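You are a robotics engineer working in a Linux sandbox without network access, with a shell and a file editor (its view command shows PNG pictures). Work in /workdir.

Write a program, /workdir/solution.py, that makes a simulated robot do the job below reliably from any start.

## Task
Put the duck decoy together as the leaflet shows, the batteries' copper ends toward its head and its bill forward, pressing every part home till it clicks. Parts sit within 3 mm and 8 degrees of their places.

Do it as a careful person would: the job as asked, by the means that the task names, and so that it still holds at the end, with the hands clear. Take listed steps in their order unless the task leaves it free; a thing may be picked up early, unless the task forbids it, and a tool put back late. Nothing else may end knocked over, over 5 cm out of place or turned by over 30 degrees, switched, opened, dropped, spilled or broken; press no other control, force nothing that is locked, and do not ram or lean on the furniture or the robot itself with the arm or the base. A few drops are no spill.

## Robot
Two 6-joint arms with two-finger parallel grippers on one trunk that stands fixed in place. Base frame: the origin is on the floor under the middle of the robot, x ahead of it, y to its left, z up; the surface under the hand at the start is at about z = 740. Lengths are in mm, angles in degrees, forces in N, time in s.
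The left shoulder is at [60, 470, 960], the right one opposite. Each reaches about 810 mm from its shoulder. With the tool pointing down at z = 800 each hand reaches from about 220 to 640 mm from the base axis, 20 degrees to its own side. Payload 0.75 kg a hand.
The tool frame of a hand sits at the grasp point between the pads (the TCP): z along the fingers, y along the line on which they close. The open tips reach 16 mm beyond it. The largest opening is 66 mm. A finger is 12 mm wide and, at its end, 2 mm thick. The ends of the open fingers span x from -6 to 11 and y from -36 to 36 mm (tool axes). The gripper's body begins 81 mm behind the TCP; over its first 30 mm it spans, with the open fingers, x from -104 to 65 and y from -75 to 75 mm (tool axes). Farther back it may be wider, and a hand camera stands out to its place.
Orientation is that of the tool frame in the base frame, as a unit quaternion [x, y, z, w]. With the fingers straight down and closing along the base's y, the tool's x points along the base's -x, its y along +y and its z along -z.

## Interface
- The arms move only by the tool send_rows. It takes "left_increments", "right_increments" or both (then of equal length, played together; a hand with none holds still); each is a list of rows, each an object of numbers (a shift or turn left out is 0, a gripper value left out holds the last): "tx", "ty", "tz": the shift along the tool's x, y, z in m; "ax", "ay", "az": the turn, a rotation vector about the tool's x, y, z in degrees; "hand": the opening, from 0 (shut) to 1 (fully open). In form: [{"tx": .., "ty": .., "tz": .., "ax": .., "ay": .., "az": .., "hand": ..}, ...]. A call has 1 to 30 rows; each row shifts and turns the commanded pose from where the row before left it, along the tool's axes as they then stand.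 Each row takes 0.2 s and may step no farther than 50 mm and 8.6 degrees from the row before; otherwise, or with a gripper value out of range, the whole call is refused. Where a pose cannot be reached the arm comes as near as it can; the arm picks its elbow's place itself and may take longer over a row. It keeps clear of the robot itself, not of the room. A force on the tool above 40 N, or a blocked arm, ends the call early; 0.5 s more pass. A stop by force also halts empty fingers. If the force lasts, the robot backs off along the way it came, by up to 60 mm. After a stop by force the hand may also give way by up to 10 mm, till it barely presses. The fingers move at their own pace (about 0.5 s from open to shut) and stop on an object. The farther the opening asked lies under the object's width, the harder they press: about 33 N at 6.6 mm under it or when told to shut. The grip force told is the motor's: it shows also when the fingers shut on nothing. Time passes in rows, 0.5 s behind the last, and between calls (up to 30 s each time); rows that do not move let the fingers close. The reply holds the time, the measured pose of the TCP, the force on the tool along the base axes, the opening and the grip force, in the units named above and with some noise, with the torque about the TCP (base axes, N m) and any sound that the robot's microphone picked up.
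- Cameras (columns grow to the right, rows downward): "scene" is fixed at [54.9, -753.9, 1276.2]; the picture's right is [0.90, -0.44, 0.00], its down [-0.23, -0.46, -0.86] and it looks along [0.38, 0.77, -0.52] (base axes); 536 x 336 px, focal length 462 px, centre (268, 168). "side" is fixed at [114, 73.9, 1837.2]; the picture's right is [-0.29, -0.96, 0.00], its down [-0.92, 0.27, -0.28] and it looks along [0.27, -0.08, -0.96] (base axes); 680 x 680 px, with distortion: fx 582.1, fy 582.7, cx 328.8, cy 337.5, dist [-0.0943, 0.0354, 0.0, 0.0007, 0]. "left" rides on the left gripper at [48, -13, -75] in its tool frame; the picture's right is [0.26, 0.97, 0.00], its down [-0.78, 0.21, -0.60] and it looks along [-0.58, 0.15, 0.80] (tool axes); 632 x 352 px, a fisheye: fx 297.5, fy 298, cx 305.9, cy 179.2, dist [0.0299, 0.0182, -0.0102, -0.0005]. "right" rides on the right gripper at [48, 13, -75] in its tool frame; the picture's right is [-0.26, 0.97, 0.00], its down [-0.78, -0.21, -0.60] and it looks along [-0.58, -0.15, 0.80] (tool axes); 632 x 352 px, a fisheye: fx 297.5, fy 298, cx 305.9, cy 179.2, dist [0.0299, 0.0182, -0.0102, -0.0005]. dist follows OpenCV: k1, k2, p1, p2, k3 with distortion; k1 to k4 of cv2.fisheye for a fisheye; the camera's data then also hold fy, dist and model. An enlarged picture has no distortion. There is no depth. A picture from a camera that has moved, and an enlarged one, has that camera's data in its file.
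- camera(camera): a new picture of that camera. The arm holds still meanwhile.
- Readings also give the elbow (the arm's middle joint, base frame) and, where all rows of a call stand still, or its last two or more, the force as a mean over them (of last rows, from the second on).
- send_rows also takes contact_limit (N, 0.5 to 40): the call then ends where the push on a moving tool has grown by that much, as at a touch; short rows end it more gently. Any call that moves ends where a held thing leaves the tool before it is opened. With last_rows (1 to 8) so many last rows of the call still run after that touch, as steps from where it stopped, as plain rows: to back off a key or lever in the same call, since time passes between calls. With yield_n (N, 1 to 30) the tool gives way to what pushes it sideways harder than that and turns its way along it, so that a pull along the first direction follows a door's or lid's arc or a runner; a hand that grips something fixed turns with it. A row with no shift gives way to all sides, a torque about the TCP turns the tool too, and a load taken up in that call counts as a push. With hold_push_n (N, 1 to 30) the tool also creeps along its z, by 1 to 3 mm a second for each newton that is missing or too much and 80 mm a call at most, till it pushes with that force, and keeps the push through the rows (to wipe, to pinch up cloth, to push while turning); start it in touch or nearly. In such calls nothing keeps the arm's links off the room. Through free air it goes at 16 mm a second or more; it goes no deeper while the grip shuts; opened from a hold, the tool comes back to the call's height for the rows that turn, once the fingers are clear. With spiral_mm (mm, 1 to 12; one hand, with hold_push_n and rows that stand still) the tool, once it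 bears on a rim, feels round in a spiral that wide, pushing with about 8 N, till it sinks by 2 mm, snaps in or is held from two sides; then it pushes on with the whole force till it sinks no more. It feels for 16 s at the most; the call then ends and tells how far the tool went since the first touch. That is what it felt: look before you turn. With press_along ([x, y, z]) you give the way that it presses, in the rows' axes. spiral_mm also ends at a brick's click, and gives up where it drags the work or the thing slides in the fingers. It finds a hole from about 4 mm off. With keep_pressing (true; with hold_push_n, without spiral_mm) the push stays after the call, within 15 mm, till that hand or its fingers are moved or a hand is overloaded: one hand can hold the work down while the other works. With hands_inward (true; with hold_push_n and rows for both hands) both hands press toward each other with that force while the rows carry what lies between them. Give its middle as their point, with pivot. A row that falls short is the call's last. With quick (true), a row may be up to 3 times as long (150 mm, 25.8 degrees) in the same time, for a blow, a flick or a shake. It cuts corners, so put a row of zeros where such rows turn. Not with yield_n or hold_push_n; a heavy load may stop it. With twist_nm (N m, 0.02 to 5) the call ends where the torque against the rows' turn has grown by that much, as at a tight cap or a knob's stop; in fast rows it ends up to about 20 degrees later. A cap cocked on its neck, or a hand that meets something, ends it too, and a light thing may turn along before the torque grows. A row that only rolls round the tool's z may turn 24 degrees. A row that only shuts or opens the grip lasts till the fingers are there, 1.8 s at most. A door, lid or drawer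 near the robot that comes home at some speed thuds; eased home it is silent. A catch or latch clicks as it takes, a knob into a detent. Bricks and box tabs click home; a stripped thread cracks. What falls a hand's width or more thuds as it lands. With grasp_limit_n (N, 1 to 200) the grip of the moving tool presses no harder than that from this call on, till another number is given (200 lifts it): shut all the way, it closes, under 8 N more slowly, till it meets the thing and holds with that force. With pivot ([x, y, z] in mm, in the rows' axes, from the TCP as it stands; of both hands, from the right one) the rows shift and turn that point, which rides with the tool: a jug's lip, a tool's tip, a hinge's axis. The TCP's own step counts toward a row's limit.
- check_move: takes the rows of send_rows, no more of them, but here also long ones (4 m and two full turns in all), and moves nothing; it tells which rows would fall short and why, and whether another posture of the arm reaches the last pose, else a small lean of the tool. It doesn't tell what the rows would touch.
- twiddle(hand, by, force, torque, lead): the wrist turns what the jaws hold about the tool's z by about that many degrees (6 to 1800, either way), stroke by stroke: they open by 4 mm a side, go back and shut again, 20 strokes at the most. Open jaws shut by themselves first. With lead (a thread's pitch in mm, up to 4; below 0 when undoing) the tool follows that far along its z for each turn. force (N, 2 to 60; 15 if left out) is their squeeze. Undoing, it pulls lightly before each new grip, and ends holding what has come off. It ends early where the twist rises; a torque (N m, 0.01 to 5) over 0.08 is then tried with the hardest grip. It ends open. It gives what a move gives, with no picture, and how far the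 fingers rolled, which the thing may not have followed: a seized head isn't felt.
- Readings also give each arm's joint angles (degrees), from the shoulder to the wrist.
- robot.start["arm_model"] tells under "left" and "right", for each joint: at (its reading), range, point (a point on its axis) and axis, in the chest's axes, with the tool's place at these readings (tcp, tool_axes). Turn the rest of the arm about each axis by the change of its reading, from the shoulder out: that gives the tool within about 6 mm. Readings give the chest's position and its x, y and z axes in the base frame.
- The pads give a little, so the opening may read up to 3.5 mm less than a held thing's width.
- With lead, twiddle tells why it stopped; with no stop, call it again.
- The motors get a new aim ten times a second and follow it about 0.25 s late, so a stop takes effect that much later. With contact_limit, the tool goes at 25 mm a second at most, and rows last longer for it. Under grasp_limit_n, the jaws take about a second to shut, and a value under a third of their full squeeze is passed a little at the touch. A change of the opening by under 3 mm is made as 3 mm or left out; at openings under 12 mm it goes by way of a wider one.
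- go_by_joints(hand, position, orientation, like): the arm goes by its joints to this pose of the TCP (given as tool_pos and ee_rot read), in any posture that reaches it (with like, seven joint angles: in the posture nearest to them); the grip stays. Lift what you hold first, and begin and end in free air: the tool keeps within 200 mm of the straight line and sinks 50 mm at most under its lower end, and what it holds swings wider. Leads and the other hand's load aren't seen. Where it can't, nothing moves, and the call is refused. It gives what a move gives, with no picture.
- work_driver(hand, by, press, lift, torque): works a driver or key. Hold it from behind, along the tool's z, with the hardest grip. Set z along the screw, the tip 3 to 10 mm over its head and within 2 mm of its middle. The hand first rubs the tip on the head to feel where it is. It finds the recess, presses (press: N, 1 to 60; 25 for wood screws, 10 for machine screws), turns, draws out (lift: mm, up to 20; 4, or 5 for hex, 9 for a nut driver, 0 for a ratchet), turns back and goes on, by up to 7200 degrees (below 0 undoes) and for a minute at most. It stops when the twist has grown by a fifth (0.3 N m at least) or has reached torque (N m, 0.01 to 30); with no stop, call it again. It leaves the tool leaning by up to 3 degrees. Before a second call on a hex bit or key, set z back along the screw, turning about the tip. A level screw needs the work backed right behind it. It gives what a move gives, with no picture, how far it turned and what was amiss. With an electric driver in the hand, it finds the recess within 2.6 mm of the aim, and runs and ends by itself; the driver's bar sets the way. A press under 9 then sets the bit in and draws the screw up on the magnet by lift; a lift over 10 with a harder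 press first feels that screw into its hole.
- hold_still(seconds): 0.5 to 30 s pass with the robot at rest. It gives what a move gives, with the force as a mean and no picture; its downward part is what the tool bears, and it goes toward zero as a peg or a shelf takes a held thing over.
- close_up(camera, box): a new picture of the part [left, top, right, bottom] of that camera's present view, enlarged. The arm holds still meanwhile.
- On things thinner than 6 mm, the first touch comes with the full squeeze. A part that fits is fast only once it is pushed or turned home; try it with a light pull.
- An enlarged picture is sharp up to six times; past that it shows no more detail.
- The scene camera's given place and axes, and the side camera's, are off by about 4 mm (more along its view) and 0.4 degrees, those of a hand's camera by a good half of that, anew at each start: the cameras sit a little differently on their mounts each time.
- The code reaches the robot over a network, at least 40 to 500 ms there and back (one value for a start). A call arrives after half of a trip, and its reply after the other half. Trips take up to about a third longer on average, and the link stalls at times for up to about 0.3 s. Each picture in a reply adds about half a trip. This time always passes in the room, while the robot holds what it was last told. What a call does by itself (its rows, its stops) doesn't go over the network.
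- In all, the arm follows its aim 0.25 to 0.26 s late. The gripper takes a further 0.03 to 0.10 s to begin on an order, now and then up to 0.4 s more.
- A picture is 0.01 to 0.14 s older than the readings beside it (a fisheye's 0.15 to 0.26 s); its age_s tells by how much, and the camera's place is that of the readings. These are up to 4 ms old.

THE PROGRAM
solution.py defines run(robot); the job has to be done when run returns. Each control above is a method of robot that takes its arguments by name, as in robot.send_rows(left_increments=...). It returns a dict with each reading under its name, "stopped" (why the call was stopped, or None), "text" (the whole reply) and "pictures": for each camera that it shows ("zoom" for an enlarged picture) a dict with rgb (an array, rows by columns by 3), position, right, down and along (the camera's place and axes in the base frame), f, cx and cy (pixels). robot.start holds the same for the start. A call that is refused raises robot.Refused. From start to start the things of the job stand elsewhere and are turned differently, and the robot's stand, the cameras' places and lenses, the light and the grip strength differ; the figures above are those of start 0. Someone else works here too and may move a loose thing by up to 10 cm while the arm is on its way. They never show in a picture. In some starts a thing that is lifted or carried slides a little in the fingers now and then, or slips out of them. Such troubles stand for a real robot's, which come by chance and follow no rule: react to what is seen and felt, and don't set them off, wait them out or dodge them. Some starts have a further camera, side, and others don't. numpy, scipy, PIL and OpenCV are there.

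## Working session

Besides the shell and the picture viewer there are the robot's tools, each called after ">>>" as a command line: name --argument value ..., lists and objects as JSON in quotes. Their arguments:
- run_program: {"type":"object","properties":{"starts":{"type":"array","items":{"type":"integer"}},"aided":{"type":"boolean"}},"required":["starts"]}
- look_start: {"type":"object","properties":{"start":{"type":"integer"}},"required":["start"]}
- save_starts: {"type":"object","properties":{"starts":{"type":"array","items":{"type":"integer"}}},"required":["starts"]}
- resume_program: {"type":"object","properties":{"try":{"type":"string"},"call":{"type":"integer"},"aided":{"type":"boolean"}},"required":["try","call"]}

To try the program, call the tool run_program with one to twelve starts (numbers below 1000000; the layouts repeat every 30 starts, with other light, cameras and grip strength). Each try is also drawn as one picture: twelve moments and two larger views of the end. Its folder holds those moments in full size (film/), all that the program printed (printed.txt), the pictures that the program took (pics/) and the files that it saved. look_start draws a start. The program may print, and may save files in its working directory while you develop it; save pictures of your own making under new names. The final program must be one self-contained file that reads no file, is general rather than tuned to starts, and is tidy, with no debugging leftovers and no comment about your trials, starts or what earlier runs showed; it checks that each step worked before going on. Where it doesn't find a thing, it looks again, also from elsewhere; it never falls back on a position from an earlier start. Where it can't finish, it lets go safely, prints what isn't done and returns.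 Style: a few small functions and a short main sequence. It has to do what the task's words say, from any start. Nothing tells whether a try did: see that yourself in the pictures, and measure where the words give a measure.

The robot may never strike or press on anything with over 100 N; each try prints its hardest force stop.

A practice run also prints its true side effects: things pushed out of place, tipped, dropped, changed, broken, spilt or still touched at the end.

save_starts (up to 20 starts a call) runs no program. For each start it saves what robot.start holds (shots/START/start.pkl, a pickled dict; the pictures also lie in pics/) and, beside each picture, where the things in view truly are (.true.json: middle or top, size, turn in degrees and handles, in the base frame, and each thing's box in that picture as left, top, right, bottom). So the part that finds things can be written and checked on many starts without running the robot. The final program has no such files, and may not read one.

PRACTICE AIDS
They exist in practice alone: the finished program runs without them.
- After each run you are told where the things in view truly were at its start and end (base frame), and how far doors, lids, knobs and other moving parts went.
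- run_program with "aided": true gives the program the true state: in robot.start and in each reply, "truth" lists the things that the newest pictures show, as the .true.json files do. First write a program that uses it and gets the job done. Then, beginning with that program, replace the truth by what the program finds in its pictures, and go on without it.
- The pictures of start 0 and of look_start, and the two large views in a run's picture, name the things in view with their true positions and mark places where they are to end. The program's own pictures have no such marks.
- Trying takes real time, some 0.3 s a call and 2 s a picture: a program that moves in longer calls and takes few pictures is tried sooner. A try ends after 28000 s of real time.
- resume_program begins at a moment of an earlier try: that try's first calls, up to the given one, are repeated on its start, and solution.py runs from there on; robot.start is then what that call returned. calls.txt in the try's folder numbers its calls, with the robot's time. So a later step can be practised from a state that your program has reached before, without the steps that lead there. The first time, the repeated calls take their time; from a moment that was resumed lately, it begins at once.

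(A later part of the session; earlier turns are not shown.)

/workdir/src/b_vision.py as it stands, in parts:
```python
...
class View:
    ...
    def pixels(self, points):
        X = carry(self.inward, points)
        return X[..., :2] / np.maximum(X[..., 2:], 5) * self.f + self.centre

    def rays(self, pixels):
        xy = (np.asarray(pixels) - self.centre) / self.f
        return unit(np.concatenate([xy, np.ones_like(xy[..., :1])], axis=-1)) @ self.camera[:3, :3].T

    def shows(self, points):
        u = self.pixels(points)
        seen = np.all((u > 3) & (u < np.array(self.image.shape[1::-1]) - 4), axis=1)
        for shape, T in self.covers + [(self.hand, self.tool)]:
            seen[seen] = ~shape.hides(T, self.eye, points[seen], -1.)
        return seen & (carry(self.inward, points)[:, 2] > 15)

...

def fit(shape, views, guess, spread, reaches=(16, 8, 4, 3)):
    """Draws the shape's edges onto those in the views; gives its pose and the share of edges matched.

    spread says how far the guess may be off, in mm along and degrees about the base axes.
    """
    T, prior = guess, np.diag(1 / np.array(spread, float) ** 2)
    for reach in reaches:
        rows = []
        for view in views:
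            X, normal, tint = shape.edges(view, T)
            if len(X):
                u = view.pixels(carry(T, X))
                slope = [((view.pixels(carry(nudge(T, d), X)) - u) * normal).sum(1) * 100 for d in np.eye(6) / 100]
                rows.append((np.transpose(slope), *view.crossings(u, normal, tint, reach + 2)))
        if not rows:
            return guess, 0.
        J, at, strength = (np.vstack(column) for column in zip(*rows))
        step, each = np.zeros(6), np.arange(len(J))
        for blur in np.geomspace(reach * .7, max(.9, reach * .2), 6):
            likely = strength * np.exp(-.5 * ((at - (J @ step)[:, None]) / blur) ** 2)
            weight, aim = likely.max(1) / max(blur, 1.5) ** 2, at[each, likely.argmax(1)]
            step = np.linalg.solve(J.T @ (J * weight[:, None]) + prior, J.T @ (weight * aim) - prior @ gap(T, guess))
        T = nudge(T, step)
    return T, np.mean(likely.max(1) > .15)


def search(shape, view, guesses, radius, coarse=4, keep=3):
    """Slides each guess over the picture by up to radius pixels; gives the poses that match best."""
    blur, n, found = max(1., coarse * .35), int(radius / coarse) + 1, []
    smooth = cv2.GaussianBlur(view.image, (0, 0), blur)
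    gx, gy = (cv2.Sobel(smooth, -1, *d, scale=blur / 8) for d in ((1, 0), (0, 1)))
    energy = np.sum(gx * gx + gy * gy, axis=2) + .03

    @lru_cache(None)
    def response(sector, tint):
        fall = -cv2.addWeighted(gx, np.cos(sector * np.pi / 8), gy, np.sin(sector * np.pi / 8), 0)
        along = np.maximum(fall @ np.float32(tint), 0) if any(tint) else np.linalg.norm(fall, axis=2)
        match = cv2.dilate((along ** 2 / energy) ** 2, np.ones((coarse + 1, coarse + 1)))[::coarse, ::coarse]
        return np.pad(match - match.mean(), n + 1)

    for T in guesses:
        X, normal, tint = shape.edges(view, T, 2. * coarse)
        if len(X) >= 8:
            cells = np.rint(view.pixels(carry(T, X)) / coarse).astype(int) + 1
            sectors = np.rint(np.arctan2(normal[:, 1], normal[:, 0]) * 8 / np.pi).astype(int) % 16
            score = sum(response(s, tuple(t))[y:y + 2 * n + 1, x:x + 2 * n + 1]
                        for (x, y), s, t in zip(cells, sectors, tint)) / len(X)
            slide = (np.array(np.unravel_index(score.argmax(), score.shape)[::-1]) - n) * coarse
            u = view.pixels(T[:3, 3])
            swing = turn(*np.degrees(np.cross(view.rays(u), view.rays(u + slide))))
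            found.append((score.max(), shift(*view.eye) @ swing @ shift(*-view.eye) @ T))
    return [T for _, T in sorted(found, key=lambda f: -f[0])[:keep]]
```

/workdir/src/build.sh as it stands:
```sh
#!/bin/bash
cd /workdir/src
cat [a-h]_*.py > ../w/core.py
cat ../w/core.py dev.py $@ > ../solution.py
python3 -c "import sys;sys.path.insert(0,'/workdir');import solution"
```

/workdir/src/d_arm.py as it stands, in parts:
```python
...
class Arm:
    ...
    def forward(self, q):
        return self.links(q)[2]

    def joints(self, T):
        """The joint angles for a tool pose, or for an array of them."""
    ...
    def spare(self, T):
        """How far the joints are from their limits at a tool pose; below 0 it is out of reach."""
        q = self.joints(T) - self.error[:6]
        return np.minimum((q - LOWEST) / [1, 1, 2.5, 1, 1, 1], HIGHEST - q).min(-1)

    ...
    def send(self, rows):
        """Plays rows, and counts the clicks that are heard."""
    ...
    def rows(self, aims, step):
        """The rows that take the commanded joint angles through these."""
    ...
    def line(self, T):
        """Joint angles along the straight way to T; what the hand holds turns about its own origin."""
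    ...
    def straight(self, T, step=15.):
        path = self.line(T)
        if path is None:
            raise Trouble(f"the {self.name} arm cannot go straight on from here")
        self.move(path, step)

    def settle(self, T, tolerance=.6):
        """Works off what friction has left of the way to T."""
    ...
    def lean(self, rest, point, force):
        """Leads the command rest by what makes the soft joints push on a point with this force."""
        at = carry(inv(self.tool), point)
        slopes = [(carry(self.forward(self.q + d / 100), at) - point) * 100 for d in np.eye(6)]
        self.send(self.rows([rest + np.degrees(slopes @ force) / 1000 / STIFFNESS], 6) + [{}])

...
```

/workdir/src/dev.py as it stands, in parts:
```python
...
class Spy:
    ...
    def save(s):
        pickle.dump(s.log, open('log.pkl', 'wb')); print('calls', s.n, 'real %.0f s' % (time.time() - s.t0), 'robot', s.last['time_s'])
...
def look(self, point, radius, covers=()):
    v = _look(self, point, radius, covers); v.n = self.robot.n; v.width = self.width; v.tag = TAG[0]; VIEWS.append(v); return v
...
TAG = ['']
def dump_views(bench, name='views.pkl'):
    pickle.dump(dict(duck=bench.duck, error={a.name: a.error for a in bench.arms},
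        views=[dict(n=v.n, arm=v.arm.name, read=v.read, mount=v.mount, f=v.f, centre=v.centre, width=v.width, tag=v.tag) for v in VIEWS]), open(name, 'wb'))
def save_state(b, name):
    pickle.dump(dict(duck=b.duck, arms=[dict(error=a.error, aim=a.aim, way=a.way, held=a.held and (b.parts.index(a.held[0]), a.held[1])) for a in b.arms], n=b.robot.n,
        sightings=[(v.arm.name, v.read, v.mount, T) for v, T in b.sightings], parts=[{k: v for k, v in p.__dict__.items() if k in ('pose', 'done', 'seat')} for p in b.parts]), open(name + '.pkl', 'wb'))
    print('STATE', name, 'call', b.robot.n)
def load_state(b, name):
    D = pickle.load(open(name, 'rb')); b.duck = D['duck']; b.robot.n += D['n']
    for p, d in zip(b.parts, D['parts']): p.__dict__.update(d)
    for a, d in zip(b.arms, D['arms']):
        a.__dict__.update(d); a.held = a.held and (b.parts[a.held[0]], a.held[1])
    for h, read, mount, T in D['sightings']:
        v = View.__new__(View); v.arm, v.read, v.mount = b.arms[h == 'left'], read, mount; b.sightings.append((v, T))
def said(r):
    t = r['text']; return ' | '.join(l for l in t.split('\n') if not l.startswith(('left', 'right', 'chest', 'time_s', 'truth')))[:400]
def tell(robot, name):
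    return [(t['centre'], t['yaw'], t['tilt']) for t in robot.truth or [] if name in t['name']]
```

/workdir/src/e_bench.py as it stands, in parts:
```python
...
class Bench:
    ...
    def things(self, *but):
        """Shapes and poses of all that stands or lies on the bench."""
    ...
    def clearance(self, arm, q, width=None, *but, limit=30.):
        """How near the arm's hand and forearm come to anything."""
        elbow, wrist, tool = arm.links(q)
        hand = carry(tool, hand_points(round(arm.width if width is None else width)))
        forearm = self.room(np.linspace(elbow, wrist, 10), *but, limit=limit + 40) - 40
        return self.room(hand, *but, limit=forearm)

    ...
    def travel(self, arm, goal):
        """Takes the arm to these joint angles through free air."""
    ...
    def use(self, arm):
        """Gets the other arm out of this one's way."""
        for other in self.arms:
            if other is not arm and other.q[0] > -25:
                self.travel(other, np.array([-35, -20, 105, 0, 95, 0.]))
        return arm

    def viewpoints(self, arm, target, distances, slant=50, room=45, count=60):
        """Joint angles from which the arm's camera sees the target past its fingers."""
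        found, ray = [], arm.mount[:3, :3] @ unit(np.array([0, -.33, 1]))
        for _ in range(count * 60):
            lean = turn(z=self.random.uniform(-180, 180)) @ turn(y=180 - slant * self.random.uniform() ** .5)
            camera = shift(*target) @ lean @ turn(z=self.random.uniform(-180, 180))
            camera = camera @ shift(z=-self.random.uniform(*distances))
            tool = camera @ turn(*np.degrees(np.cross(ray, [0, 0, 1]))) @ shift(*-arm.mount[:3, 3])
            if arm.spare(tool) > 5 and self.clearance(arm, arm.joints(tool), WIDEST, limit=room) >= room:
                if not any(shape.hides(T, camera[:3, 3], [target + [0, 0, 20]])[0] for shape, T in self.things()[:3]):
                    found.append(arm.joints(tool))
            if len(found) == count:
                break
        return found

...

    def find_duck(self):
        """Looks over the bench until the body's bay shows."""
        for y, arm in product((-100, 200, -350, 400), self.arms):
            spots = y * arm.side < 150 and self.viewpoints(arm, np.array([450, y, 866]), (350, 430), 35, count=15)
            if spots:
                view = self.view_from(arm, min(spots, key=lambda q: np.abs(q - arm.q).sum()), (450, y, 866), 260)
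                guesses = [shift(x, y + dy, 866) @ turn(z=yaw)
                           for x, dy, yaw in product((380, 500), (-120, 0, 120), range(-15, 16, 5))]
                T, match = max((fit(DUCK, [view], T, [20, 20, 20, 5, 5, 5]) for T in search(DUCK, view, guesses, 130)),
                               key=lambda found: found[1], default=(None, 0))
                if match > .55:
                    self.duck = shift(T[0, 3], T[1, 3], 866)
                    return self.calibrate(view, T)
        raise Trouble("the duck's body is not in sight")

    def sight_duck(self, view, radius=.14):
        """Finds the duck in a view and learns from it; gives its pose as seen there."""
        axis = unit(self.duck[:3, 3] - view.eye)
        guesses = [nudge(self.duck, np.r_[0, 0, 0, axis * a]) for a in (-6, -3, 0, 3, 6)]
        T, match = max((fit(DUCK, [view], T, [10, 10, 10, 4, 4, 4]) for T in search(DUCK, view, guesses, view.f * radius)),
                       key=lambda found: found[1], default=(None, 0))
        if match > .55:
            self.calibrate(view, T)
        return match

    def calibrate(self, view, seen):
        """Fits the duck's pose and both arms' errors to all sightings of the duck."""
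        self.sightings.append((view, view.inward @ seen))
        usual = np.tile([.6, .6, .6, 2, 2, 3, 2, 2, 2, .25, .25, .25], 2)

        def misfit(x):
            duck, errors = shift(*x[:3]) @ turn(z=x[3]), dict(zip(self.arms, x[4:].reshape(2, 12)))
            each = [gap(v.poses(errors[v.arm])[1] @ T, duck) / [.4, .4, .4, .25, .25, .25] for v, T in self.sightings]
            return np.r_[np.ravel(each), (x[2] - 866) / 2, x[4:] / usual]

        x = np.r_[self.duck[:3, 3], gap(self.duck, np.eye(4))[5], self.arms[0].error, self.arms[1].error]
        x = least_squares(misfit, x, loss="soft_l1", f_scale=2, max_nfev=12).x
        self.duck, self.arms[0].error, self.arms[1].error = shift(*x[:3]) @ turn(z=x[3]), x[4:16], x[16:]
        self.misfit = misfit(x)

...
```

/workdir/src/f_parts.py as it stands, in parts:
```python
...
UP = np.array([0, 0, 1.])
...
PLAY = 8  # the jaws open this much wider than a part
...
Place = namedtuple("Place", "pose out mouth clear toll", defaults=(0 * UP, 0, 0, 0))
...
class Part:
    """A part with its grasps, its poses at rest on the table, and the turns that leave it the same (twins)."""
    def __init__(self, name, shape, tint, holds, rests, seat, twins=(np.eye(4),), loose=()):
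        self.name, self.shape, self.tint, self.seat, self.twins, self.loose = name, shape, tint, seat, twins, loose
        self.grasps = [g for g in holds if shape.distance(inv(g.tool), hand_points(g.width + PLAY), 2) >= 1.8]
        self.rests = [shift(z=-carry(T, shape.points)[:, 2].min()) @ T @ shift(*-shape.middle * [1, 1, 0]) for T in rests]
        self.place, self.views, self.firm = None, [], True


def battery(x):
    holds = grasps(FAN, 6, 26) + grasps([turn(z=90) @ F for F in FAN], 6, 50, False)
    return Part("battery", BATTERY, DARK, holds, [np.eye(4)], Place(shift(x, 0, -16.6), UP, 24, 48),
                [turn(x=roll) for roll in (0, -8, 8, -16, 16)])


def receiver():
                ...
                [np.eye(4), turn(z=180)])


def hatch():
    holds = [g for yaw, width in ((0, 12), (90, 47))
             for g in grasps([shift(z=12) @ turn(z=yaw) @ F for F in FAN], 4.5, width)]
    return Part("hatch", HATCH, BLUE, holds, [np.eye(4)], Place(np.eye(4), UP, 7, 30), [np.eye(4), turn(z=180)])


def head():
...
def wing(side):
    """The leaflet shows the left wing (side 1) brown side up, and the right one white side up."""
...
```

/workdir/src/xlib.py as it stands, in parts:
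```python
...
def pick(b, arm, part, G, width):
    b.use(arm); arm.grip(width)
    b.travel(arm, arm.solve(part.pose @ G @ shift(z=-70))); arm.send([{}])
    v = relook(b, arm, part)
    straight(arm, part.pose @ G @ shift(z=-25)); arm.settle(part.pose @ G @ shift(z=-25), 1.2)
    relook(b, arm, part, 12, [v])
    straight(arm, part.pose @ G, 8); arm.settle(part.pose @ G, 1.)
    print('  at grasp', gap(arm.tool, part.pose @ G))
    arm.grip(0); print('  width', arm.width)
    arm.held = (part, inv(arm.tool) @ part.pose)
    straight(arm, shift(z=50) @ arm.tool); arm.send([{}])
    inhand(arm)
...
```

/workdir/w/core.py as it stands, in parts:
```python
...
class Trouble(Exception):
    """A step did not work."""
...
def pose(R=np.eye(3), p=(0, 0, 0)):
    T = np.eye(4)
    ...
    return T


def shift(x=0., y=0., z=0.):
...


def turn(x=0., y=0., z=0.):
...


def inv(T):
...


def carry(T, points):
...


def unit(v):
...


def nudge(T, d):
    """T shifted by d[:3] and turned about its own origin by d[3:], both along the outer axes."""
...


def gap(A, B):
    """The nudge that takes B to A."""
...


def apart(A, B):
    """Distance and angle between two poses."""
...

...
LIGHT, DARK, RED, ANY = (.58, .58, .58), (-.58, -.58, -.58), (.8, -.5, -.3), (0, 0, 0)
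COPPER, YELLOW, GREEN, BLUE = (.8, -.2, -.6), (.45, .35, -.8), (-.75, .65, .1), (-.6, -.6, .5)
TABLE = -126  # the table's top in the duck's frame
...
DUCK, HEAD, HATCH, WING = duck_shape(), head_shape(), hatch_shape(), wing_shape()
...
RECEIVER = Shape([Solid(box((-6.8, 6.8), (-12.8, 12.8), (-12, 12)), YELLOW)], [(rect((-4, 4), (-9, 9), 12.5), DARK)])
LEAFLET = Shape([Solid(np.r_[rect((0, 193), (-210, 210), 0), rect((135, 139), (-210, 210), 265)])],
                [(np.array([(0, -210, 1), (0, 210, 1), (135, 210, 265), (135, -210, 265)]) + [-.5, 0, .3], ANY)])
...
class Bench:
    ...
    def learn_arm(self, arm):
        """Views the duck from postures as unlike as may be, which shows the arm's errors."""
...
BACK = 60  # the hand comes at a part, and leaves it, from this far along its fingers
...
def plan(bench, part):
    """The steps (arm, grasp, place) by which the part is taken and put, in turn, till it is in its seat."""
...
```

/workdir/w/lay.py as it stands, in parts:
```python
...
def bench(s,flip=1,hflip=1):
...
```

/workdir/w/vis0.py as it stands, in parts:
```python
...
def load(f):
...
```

```bash
cd /workdir/src && python3 - <<'E'
s=open('b_vision.py').read()
s=s.replace('''def fit(shape, views''','''class Match(namedtuple("Match", "pose share count")):
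    """A fitted pose, with the share of its edge points that the pictures show, and their number."""
    score = property(lambda self: (self.share - .5) * self.count)


def fit(shape, views''')
s=s.replace('''in the views; gives its pose and the share of edges matched.''','''in the views.''')
s=s.replace("return guess, 0.","return Match(guess, 0., 0)").replace("return T, np.mean(likely.max(1) > .15)","return Match(T, np.mean(likely.max(1) > .15), len(J))")
s=s.replace("def search(shape, view, guesses, radius, coarse=4, keep=3):",'''def best_fit(shape, views, guesses, spread):
    return max((fit(shape, views, T, spread) for T in guesses), key=lambda m: m.score, default=Match(None, 0., 0))


def search(shape, view, guesses, radius, keep=3, level=False):''')
s=s.replace('''by up to radius pixels; gives the poses that match best."""
    blur, n, found = max(1., coarse * .35), int(radius / coarse) + 1, []
''','''by up to radius mm; gives the poses that match best.

    They are swung about the camera, or with level shifted at their height.
    """
    scale = view.f / np.linalg.norm(carry(guesses[0], shape.middle) - view.eye)
    coarse = int(np.clip(shape.radius * scale / 12, 2, 6))
    blur, n, found = max(1., coarse * .35), int(radius * scale / coarse) + 1, []
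''')
s=s.replace('''            u = view.pixels(T[:3, 3])
            swing = turn(*np.degrees(np.cross(view.rays(u), view.rays(u + slide))))
            found.append((score.max(), shift(*view.eye) @ swing @ shift(*-view.eye) @ T))
''','''            middle = carry(T, shape.middle)
            was, now = view.rays(view.pixels(middle) + [[0, 0], slide])
            swing = shift(*view.eye) @ turn(*np.degrees(np.cross(was, now))) @ shift(*-view.eye)
            move = shift(*(now / now[2] - was / was[2]) * (middle - view.eye)[2]) if level else swing
            found.append((score.max(), move @ T))
''')
open('b_vision.py','w').write(s)

s=open('e_bench.py').read()
s=s.replace('''                T, match = max((fit(DUCK, [view], T, [20, 20, 20, 5, 5, 5]) for T in search(DUCK, view, guesses, 130)),
                               key=lambda found: found[1], default=(None, 0))
                if match > .55:
                    self.duck = shift(T[0, 3], T[1, 3], 866)
                    return self.calibrate(view, T)
''','''                match = best_fit(DUCK, [view], search(DUCK, view, guesses, 110), [20, 20, 20, 5, 5, 5])
                if match.share > .55:
                    self.duck = shift(*match.pose[:2, 3], 866)
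                    return self.calibrate(view, match.pose)
''')
a=s.index("    def sight_duck(");b=s.index("    def calibrate(")
s=s[:a]+'''    def sight_duck(self, view):
        """Finds the duck in a view and learns from it."""
        axis = self.duck[:3, 3] - view.eye
        guesses = [nudge(self.duck, np.r_[0, 0, 0, unit(axis) * a]) for a in (-6, -3, 0, 3, 6)]
        match = best_fit(DUCK, [view], search(DUCK, view, guesses, np.linalg.norm(axis) / 7), [10, 10, 10, 4, 4, 4])
        print('  sight', view.arm.name, '%.2f' % match.share, match.count)  #dev
        if match.share > .55:
            self.calibrate(view, match.pose)

'''+s[b:]
s=s.replace('''    def find_duck(self):''','''    def view_of(self, target, radius, distances, but=(), toward=np.zeros(3)):
        """A view of the target from a posture near the present one, if possible from the side toward."""
        for slant, arm in product((55 if toward.any() else 25, 60), self.arms[::1 if target[1] < 0 else -1]):
            spots = self.viewpoints(arm, target, distances, slant, 35, 12)
            if spots:
                eyes = unit(np.array([(arm.forward(q) @ arm.mount)[:3, 3] for q in spots]) - target)
                way = np.abs(spots - arm.q) @ [1, 1, 1, .5, .5, .3]
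                self.travel(self.use(arm), spots[np.argmin(way - 400 * eyes @ toward)])
                return arm.look(target, radius, self.things(*but))
        raise Trouble("no camera gets a view of a place on the bench")

    def find_duck(self):''')
s=s.replace("for _ in range(count * 60):","for _ in range(3000):")
open('e_bench.py','w').write(s)

s=open('f_parts.py').read()
s=s.replace("self.place, self.views, self.firm = None, [], True","self.place, self.views, self.firm, self.home = None, [], True, False")
s=s.replace('Part("hatch", HATCH, BLUE','Part("hatch", HATCH, DARK')
open('f_parts.py','w').write(s)
E
cat > h_find.py <<'E'


# ---------------------------------------------------------------- finding the parts

ON_TABLE = [8, 8, 2, 4, 4, 10]  # how far off a guess at a lying part may be


def blobs(bench, view, part):
    """The points over the table where the view shows most of the part's colour."""
    x, y = np.mgrid[-190:370:4, -460:460:4]
    grid = carry(bench.duck, np.c_[x.ravel(), y.ravel(), np.full(x.size, TABLE + 14)])
    seen = view.shows(grid).reshape(x.shape)
    colour = cv2.remap(view.image, np.float32(view.pixels(grid)).reshape(*x.shape, 2), None, cv2.INTER_LINEAR)
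    strength = np.maximum((colour - np.median(colour[seen], axis=0)) @ part.tint, 0) * seen
    strength = cv2.GaussianBlur(strength ** 2, (0, 0), min(part.shape.radius, 80) / 14)
    peaks = np.flatnonzero((strength == cv2.dilate(strength, np.ones((11, 11)))) & (strength > .5))
    return grid[peaks[np.argsort(-strength.ravel()[peaks])[:3]]]


def recognise(bench, part, views, point, radius):
    """The best match for the part lying within radius of a point; the first view leads."""
    guesses = [shift(*point[:2], bench.table) @ turn(z=yaw) @ rest for rest in part.rests for yaw in range(0, 360, 10)]
    return best_fit(part.shape, views, search(part.shape, views[0], guesses, radius, 8, level=True), ON_TABLE)


def inspect(bench, part, view, point):
    """Looks at what may be the part from near by, till it is plain how it lies; tells whether it is the part."""
    views, radius, toward = [view], part.shape.radius, np.zeros(3)
    match = recognise(bench, part, views, point, 10 + radius / 2)
    print('  blob', part.name, point - bench.duck[:3, 3], '%.2f' % match.share, match.count)  #dev
    if match.share < .45:
        return False
    for _ in range(4):
        if part.shape is RECEIVER:  # only its label tells which way round it is
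            toward = match.pose[:3, 2]
            plain = len(views) > 1 and any(unit(v.eye - match.pose[:3, 3]) @ toward > .25 for v in views[:-1])
        else:
            plain = len(views) > 1 or match.share > .85
        if plain:
            break
        point = carry(match.pose, part.shape.middle)
        views.insert(0, bench.view_of(point, radius + 40, (170 + radius, 230 + radius), [part], toward))
        match = recognise(bench, part, views, point, 15)
        print('    near', gap(match.pose, bench.duck) if match.count else None, '%.2f' % match.share, match.count)  #dev
        if match.share < .6:
            return False
    part.place, part.views = Place(match.pose), views
    return True


def find_leaflet(bench, views):
    guesses = [bench.duck @ shift(185, y, TABLE) @ turn(z=yaw) for y in (-70, 0, 70) for yaw in range(-12, 13, 3)]
    found = [T for view in views for T in search(LEAFLET, view, guesses, 70, 2, level=True)]
    match = best_fit(LEAFLET, views, found, [10, 10, 1, .5, 2, 4])
    print('  leaflet', gap(match.pose, bench.duck), '%.2f' % match.share, match.count)  #dev
    if match.share > .6:
        bench.leaflet = match.pose


def survey(bench, parts, near=()):
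    """Looks over the bench, from new angles each time round, till these parts are found."""
    around = [carry(bench.duck, (x, y, TABLE)) for x, y in ((-30, 260), (190, 270), (190, -270), (-30, -260))]
    for part in parts:
        part.place = None
    for targets in [[point] for point in near] + [around] * 3:
        views = [bench.view_of(target, 240, (340, 430)) for target in targets]
        if bench.leaflet is None:
            find_leaflet(bench, views)
        for part, view in product(sorted(parts, key=lambda p: -p.shape.radius), views):
            if part.place is None:
                view.covers = bench.things()
                any(inspect(bench, part, view, point) for point in blobs(bench, view, part))
        if all(part.place for part in parts):
            return
    raise Trouble("not in sight: " + ", ".join(part.name for part in parts if part.place is None))
E
cat > i_handle.py <<'E'


# ---------------------------------------------------------------- taking and fitting the parts

def look_again(bench, arm, part, radius=25):
    """The part's pose from where the hand is now, or None if it is not about where it was."""
    T, shape = part.place.pose, part.shape
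    view = arm.look(carry(T, shape.middle), shape.radius + radius, bench.things(part))
    guesses = [nudge(T, [0, 0, 0, 0, 0, yaw]) for yaw in (-12, -6, 0, 6, 12)]
    match = best_fit(shape, [view], [T] + search(shape, view, guesses, radius, 2, level=True), [4, 4, 2, 3, 3, 6])
    print('  look', part.name, gap(match.pose, T), '%.2f' % match.share, match.count)  #dev
    if match.share > .6:
        if part.views and np.all(apart(match.pose, T) < [6, 10]):
            both = fit(shape, [view] + part.views, match.pose, [4, 4, 4, 6, 6, 6], (6, 4, 3))
            print('     both', gap(both.pose, T), '%.2f' % both.share, both.count)  #dev
            match = both if both.share > .75 else match
        return match.pose


def look_in_hand(bench, arm):
    """Finds how the part sits in the fingers; gives the view."""
    part, grip = arm.held
    view = arm.look(arm.tool[:3, 3], 75, bench.things())
    match = fit(part.shape, [view], arm.tool @ grip, [2, 2, 2, 4, 4, 4])
    if match.share < .8:
        guesses = [arm.tool @ turn(y=angle) @ grip for angle in range(-40, 41, 8)]
        match = best_fit(part.shape, [view], [match.pose] + search(part.shape, view, guesses, 12), [4, 4, 4, 6, 6, 6])
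    print('  in hand', gap(inv(arm.tool) @ match.pose, grip), '%.2f' % match.share, match.count)  #dev
    if match.share > .55:
        arm.held = part, inv(arm.tool) @ match.pose
    return view


def take(bench, part, arm, grasp, place):
    """Closes the hand on the part; tells whether the part was where the plan had it."""
    part.place, T = place, place.pose @ grasp.tool
    play = max([PLAY] + [p for p in (12, 16) if bench.clearance(arm, arm.joints(T), grasp.width + p, part) > 2])
    bench.use(arm).grip(grasp.width + play)
    bench.travel(arm, arm.joints(T @ shift(z=-BACK)))
    seen = look_again(bench, arm, part)
    if seen is None:
        survey(bench, [part], [place.pose[:3, 3]])
        return False
    part.place, T = place._replace(pose=seen), seen @ grasp.tool
    if np.any(apart(seen, place.pose) > [8, 12]) or arm.spare(T) < 0:
        part.views = []
        return False
    arm.straight(T @ shift(z=-18))
    arm.settle(T @ shift(z=-18), 1.5)
    arm.straight(T, 9)
    arm.settle(T, 1.2)
    print('  at grasp', gap(arm.tool, T))  #dev
    arm.grip(0)
    print('  width', arm.width, grasp.width, gap(arm.tool, T))  #dev
    arm.held, part.firm, part.views = (part, inv(arm.tool) @ seen), grasp.firm, []
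    if not -6 < arm.width - grasp.width < 5:
        raise Trouble(f"the fingers did not close on the {part.name}")
    return True


def lift(arm):
    """Takes the held part out of its place."""
    part = arm.held[0]
    if part.place:
        place, part.place = part.place, None
        arm.straight(shift(*place.out * place.clear) @ arm.tool if place.clear else arm.tool @ shift(z=-BACK))


def let_go(arm, place):
    part, grip = arm.held
    part.place, arm.held = place._replace(pose=arm.tool @ grip), None
    arm.grip(arm.width + PLAY + 1)
    arm.straight(arm.tool @ shift(z=-BACK))


def press(arm, place, clicks):
    """Pushes harder and harder into the seat till it clicks; tells whether it did."""
    rest, start = arm.aim, arm.tool[:3, 3]
    for force in range(5, 36, 5):
        if arm.clicks > clicks or (start - arm.tool[:3, 3]) @ place.out > 7:
            break
        arm.lean(rest, place.pose[:3, 3], -force * place.out)
        print('    press', force, 'moved', arm.tool[:3, 3] - start, 'F', arm.force, arm.width, arm.clicks - clicks)  #dev
    arm.send(arm.rows([rest], 8) + [{}])
    return arm.clicks > clicks


def put(bench, part, arm, place, last):
    """Puts the held part at the place, and presses it home if that is its seat."""
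    out = place.out if place.mouth else UP

    def tool(height):
        return shift(*out * height) @ place.pose @ inv(arm.held[1])

    def height():
        return gap(arm.tool @ arm.held[1], place.pose)[:3] @ out

    turning = bool(part.place and part.place.mouth) and apart(part.place.pose, place.pose)[0] < 8
    arc = arm.line(tool(max(height(), 1))) if turning else None
    turning = arc is not None and min(bench.clearance(arm, q) for q in arc) > 0
    if turning:
        arm.move(arc, 15)
    else:
        lift(arm)
        bench.travel(arm, arm.joints(tool(place.clear) if place.mouth else tool(0) @ shift(z=-BACK)))
    view, clicks = look_in_hand(bench, arm), arm.clicks
    if place.mouth:
        view.covers = bench.things()[2:] + [(part.shape, arm.tool @ arm.held[1])]
        duck = fit(DUCK, [view], bench.duck, [1, 1, .5, .2, .2, .3], (10, 5, 3))
        print('  duck', gap(duck.pose, bench.duck), '%.2f' % duck.share, duck.count)  #dev
        if duck.share > .6:
            place = place._replace(pose=duck.pose @ inv(bench.duck) @ place.pose)
    if arm.spare(tool(0)) < 0 or bench.clearance(arm, arm.joints(tool(0))) < -1:
        print('  cannot put', arm.spare(tool(0)), bench.clearance(arm, arm.joints(tool(0))))  #dev
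        return
    above = 2 if turning else place.mouth + 4
    arm.straight(tool(above))
    arm.settle(tool(above), .7 if place.mouth and not turning else 1.2)
    print('  above', gap(arm.tool, tool(above)), 'F', arm.force)  #dev
    part.place = place
    for depth in [place.mouth - 5, place.mouth / 3] * (above > 4) + [0]:
        arm.move([arm.joints(tool(depth))], 4)
        print('  in %.0f' % depth, gap(arm.tool, tool(depth)), 'F', arm.force, arm.width, arm.clicks - clicks)  #dev
        if height() > depth + 3.5 and arm.clicks == clicks:
            raise Trouble(f"the {part.name} caught on its way in")
    if last and not press(arm, place, clicks):
        raise Trouble(f"the {part.name} did not click")
    part.home = last
    let_go(arm, place)


def recover(bench, part):
    """Gets the hands free after a step that went wrong."""
    for arm in bench.arms:
        if arm.held and arm.width < 5:
            arm.held, near = None, arm.tool[:3, 3]
            arm.grip(20)
            arm.straight(arm.tool @ shift(z=-BACK))
            survey(bench, [part], [np.r_[near[:2], bench.table]])
        elif arm.held:
            lift(arm)


def install(bench, part):
    for _ in range(12):
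        try:
            steps = plan(bench, part)
            print(part.name, '%.0f' % bench.cost, [(a.name, g.width, gap(p.pose, bench.duck).round().tolist()) for a, g, p in steps])  #dev
            if not any(arm.held for arm in bench.arms):
                if not take(bench, part, *steps.pop(0)):
                    continue
            put(bench, part, steps[0][0], steps[0][2], len(steps) == 1)
        except Trouble as trouble:
            print(trouble)
            recover(bench, part)
        if part.home:
            look_again(bench, next(arm for arm in bench.arms if arm.q[0] > -25), part)  #dev
            return
    raise Trouble(f"the {part.name} is not fitted")
E
sed -i 's/\[a-h\]_/[a-i]_/' build.sh ../build.sh 2>/dev/null; cat build.sh
python3 - <<'E'
s=open('/workdir/src/dev.py').read()
a=s.index('def save_state');b=s.index('def said')
s=s[:a]+'''def save_state(b, name):
    pickle.dump(dict(duck=b.duck, leaflet=b.leaflet, arms=[dict(error=a.error, aim=a.aim, way=a.way, adrift=a.adrift, held=a.held and (b.parts.index(a.held[0]), a.held[1])) for a in b.arms], n=b.robot.n,
        parts=[dict(place=p.place and tuple(p.place), home=p.home, firm=p.firm) for p in b.parts]), open(name + '.pkl', 'wb'))
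    print('STATE', name, 'call', b.robot.n, 'time', b.robot.last['time_s'], 'real %.0f' % (time.time() - b.robot.t0))
def load_state(b, name):
    D = pickle.load(open(name, 'rb')); b.duck, b.leaflet = D['duck'], D.get('leaflet'); b.robot.n += D['n']
    for p, d in zip(b.parts, D['parts']):
        if 'place' in d: p.__dict__.update(d); p.place = p.place and Place(*p.place)
    for a, d in zip(b.arms, D['arms']):
        a.adrift = False; a.__dict__.update(d); a.held = a.held and (b.parts[a.held[0]], a.held[1])
def start(robot):
    b = Bench(Spy(robot)); b.parts = [battery(40), battery(-11.8), receiver(), hatch(), head(), wing(1), wing(-1)]; return b
def show(b):
    for p in b.parts: print(' ', p.name, p.place and gap(p.place.pose, b.duck))
'''+s[b:]
open('/workdir/src/dev.py','w').write(s)
E
cat > x2.py <<'E'
def run(robot):
    b = start(robot)
    try:
        load_state(b, '/workdir/runs/013_start0/s0.pkl')
        survey(b, b.parts); show(b)
        W = sorted([p.place for p in b.parts[5:]], key=lambda p: -p.pose[1, 3]); b.parts[5].place, b.parts[6].place = W
        b.parts[5].views = []; b.parts[6].views = []
        for k, p in enumerate(b.parts):
            save_state(b, 's%d' % k); install(b, p)
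    finally:
        b.robot.save(); dump_views(b)
E
./build.sh x2.py
```

```text
#!/bin/bash
cd /workdir/src
cat [a-i]_*.py > ../w/core.py
cat ../w/core.py dev.py $@ > ../solution.py
python3 -c "import sys;sys.path.insert(0,'/workdir');import solution"
```

>>> resume_program --try "013_start0" --call 56

```text
start 0: the program crashed; ended at 135 s after 6 calls; force stops 0; side effects: none; picture: runs/017_start0/film.png
truly, at the start (base frame, mm): decoy battery middle [491.0, -312.0, 753.0], turned -63.0 degrees; decoy battery middle [526.0, -184.0, 753.0], turned 171.0 degrees; remote receiver middle [406.0, 260.0, 747.0], turned 93.0 degrees; battery hatch middle [474.0, 384.0, 752.0], turned 102.0 degrees; duck head middle [422.0, -176.0, 759.0], turned 92.0 degrees; decoy wing middle [316.0, 240.0, 759.0], turned 0.0 degrees; decoy wing middle [316.0, -250.0, 759.0], turned -180.0 degrees
truly, at the end (base frame, mm): decoy battery middle [491.0, -312.0, 753.0], turned -63.0 degrees; decoy battery middle [526.0, -184.0, 753.0], turned 171.0 degrees; remote receiver middle [406.0, 260.0, 747.0], turned 93.0 degrees; battery hatch middle [474.0, 384.0, 752.0], turned 102.0 degrees; duck head middle [422.0, -176.0, 759.0], turned 92.0 degrees; decoy wing middle [316.0, 240.0, 759.0], turned 0.0 degrees; decoy wing middle [316.0, -250.0, 759.0], turned -180.0 degrees; brown fuse middle [323.0, -615.0, 762.0], turned 0.0 degrees; yellow fuse middle [363.0, -615.0, 762.0], turned 0.0 degrees; green fuse middle [403.0, -615.0, 762.0], turned 0.0 degrees; orange fuse middle [443.0, -615.0, 762.0], turned 0.0 degrees; red fuse middle [483.0, -615.0, 762.0], turned 0.0 degrees; chipped propeller middle [688.0, 565.0, 757.0], turned -90.0 degrees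; scrap tray middle [423.0, 633.0, 755.0], turned -90.0 degrees; white fuse middle [523.0, -615.0, 762.0], turned 0.0 degrees; blue fuse middle [563.0, -615.0, 762.0], turned 0.0 degrees
calls 62 real 13 s robot 134.5
Traceback (most recent call last):
  File "solution.py", line 1129, in run
    survey(b, b.parts); show(b)
    ~~~~~~^^^^^^^^^^^^
  File "solution.py", line 906, in survey
    views = [bench.view_of(target, 240, (340, 430)) for target in targets]
             ~~~~~~~~~~~~~^^^^^^^^^^^^^^^^^^^^^^^^^
  File "solution.py", line 642, in view_of
    raise Trouble("no camera gets a view of a place on the bench")
<run_path>.Trouble: no camera gets a view of a place on the bench
```

```bash
cd /workdir; cat $(ls -d runs/* | tail -1)/printed.txt
```

```text
calls 62 real 13 s robot 134.5
Traceback (most recent call last):
  File "solution.py", line 1129, in run
    survey(b, b.parts); show(b)
    ~~~~~~^^^^^^^^^^^^
  File "solution.py", line 906, in survey
    views = [bench.view_of(target, 240, (340, 430)) for target in targets]
             ~~~~~~~~~~~~~^^^^^^^^^^^^^^^^^^^^^^^^^
  File "solution.py", line 642, in view_of
    raise Trouble("no camera gets a view of a place on the bench")
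<run_path>.Trouble: no camera gets a view of a place on the bench
```

```bash
cd /workdir/src && sed -i 's/((-30, 260), (190, 270), (190, -270), (-30, -260))/((-30, 250), (140, 310), (140, -310), (-30, -250))/; s/view_of(target, 240, (340, 430))/view_of(target, 260, (350, 440))/' h_find.py && ./build.sh x2.py
```

```text
(no output)
```

>>> resume_program --try "013_start0" --call 56

```text
start 0: the program crashed; ended at 146 s after 11 calls; force stops 0; side effects: none; picture: runs/018_start0/film.png
truly, at the start (base frame, mm): decoy battery middle [491.0, -312.0, 753.0], turned -63.0 degrees; decoy battery middle [526.0, -184.0, 753.0], turned 171.0 degrees; remote receiver middle [406.0, 260.0, 747.0], turned 93.0 degrees; battery hatch middle [474.0, 384.0, 752.0], turned 102.0 degrees; duck head middle [422.0, -176.0, 759.0], turned 92.0 degrees; decoy wing middle [316.0, 240.0, 759.0], turned 0.0 degrees; decoy wing middle [316.0, -250.0, 759.0], turned -180.0 degrees
truly, at the end (base frame, mm): decoy battery middle [491.0, -312.0, 753.0], turned -63.0 degrees; decoy battery middle [526.0, -184.0, 753.0], turned 171.0 degrees; remote receiver middle [406.0, 260.0, 747.0], turned 93.0 degrees; battery hatch middle [474.0, 384.0, 752.0], turned 102.0 degrees; duck head middle [422.0, -176.0, 759.0], turned 92.0 degrees; decoy wing middle [316.0, 240.0, 759.0], turned 0.0 degrees; decoy wing middle [316.0, -250.0, 759.0], turned -180.0 degrees; yellow fuse middle [363.0, -615.0, 762.0], turned 0.0 degrees; brown fuse middle [323.0, -615.0, 762.0], turned 0.0 degrees; green fuse middle [403.0, -615.0, 762.0], turned 0.0 degrees; orange fuse middle [443.0, -615.0, 762.0], turned 0.0 degrees; scrap tray middle [423.0, 633.0, 755.0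], turned -90.0 degrees; red fuse middle [483.0, -615.0, 762.0], turned 0.0 degrees; white fuse middle [523.0, -615.0, 762.0], turned 0.0 degrees; blue fuse middle [563.0, -615.0, 762.0], turned 0.0 degrees
  leaflet [ 195.9  -85.9 -126.     0.     0.    12. ] 0.00 0
  blob wing [  22.1   40.  -112. ] 0.64 44
calls 67 real 27 s robot 146.0
Traceback (most recent call last):
  File "solution.py", line 1129, in run
    survey(b, b.parts); show(b)
    ~~~~~~^^^^^^^^^^^^
  File "solution.py", line 912, in survey
    any(inspect(bench, part, view, point) for point in blobs(bench, view, part))
    ~~~^^^^^^^^^^^^^^^^^^^^^^^^^^^^^^^^^^^^^^^^^^^^^^^^^^^^^^^^^^^^^^^^^^^^^^^^^
  File "solution.py", line 912, in <genexpr>
    any(inspect(bench, part, view, point) for point in blobs(bench, view, part))
        ~~~~~~~^^^^^^^^^^^^^^^^^^^^^^^^^^
  File "solution.py", line 882, in inspect
    views.insert(0, bench.view_of(point, radius + 40, (170 + radius, 230 + radius), [part], toward))
                    ~~~~~~~~~~~~~^^^^^^^^^^^^^^^^^^^^^^^^^^^^^^^^^^^^^^^^^^^^^^^^^^^^^^^^^^^^^^^^^^
  File "solution.py", line 642, in view_of
    raise Trouble("no camera gets a view of a place on the bench")
<run_path>.Trouble: no camera gets a view of a place on the bench
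```

```bash
cd /workdir; cat $(ls -d runs/* | tail -1)/printed.txt
```

```text
  leaflet [ 195.9  -85.9 -126.     0.     0.    12. ] 0.00 0
  blob wing [  22.1   40.  -112. ] 0.64 44
calls 67 real 27 s robot 146.0
Traceback (most recent call last):
  File "solution.py", line 1129, in run
    survey(b, b.parts); show(b)
    ~~~~~~^^^^^^^^^^^^
  File "solution.py", line 912, in survey
    any(inspect(bench, part, view, point) for point in blobs(bench, view, part))
    ~~~^^^^^^^^^^^^^^^^^^^^^^^^^^^^^^^^^^^^^^^^^^^^^^^^^^^^^^^^^^^^^^^^^^^^^^^^^
  File "solution.py", line 912, in <genexpr>
    any(inspect(bench, part, view, point) for point in blobs(bench, view, part))
        ~~~~~~~^^^^^^^^^^^^^^^^^^^^^^^^^^
  File "solution.py", line 882, in inspect
    views.insert(0, bench.view_of(point, radius + 40, (170 + radius, 230 + radius), [part], toward))
                    ~~~~~~~~~~~~~^^^^^^^^^^^^^^^^^^^^^^^^^^^^^^^^^^^^^^^^^^^^^^^^^^^^^^^^^^^^^^^^^^
  File "solution.py", line 642, in view_of
    raise Trouble("no camera gets a view of a place on the bench")
<run_path>.Trouble: no camera gets a view of a place on the bench
```

```bash
cd /workdir/src && cat > x3.py <<'E'
def run(robot):
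    b = start(robot)
    try:
        b.find_duck()
        for arm in b.arms: b.learn_arm(arm)
        print('duck', gap(b.duck, np.eye(4)), np.abs(b.misfit).max(), b.arms[0].error, b.arms[1].error)
        save_state(b, 'cal')
        TAG[0] = 'wide'
        for x, y in ((-30, 250), (140, 310), (140, -310), (-30, -250)):
            b.view_of(carry(b.duck, (x, y, TABLE)), 260, (350, 440))
    finally:
        b.robot.save(); dump_views(b)
E
./build.sh x3.py
```

```text
(no output)
```

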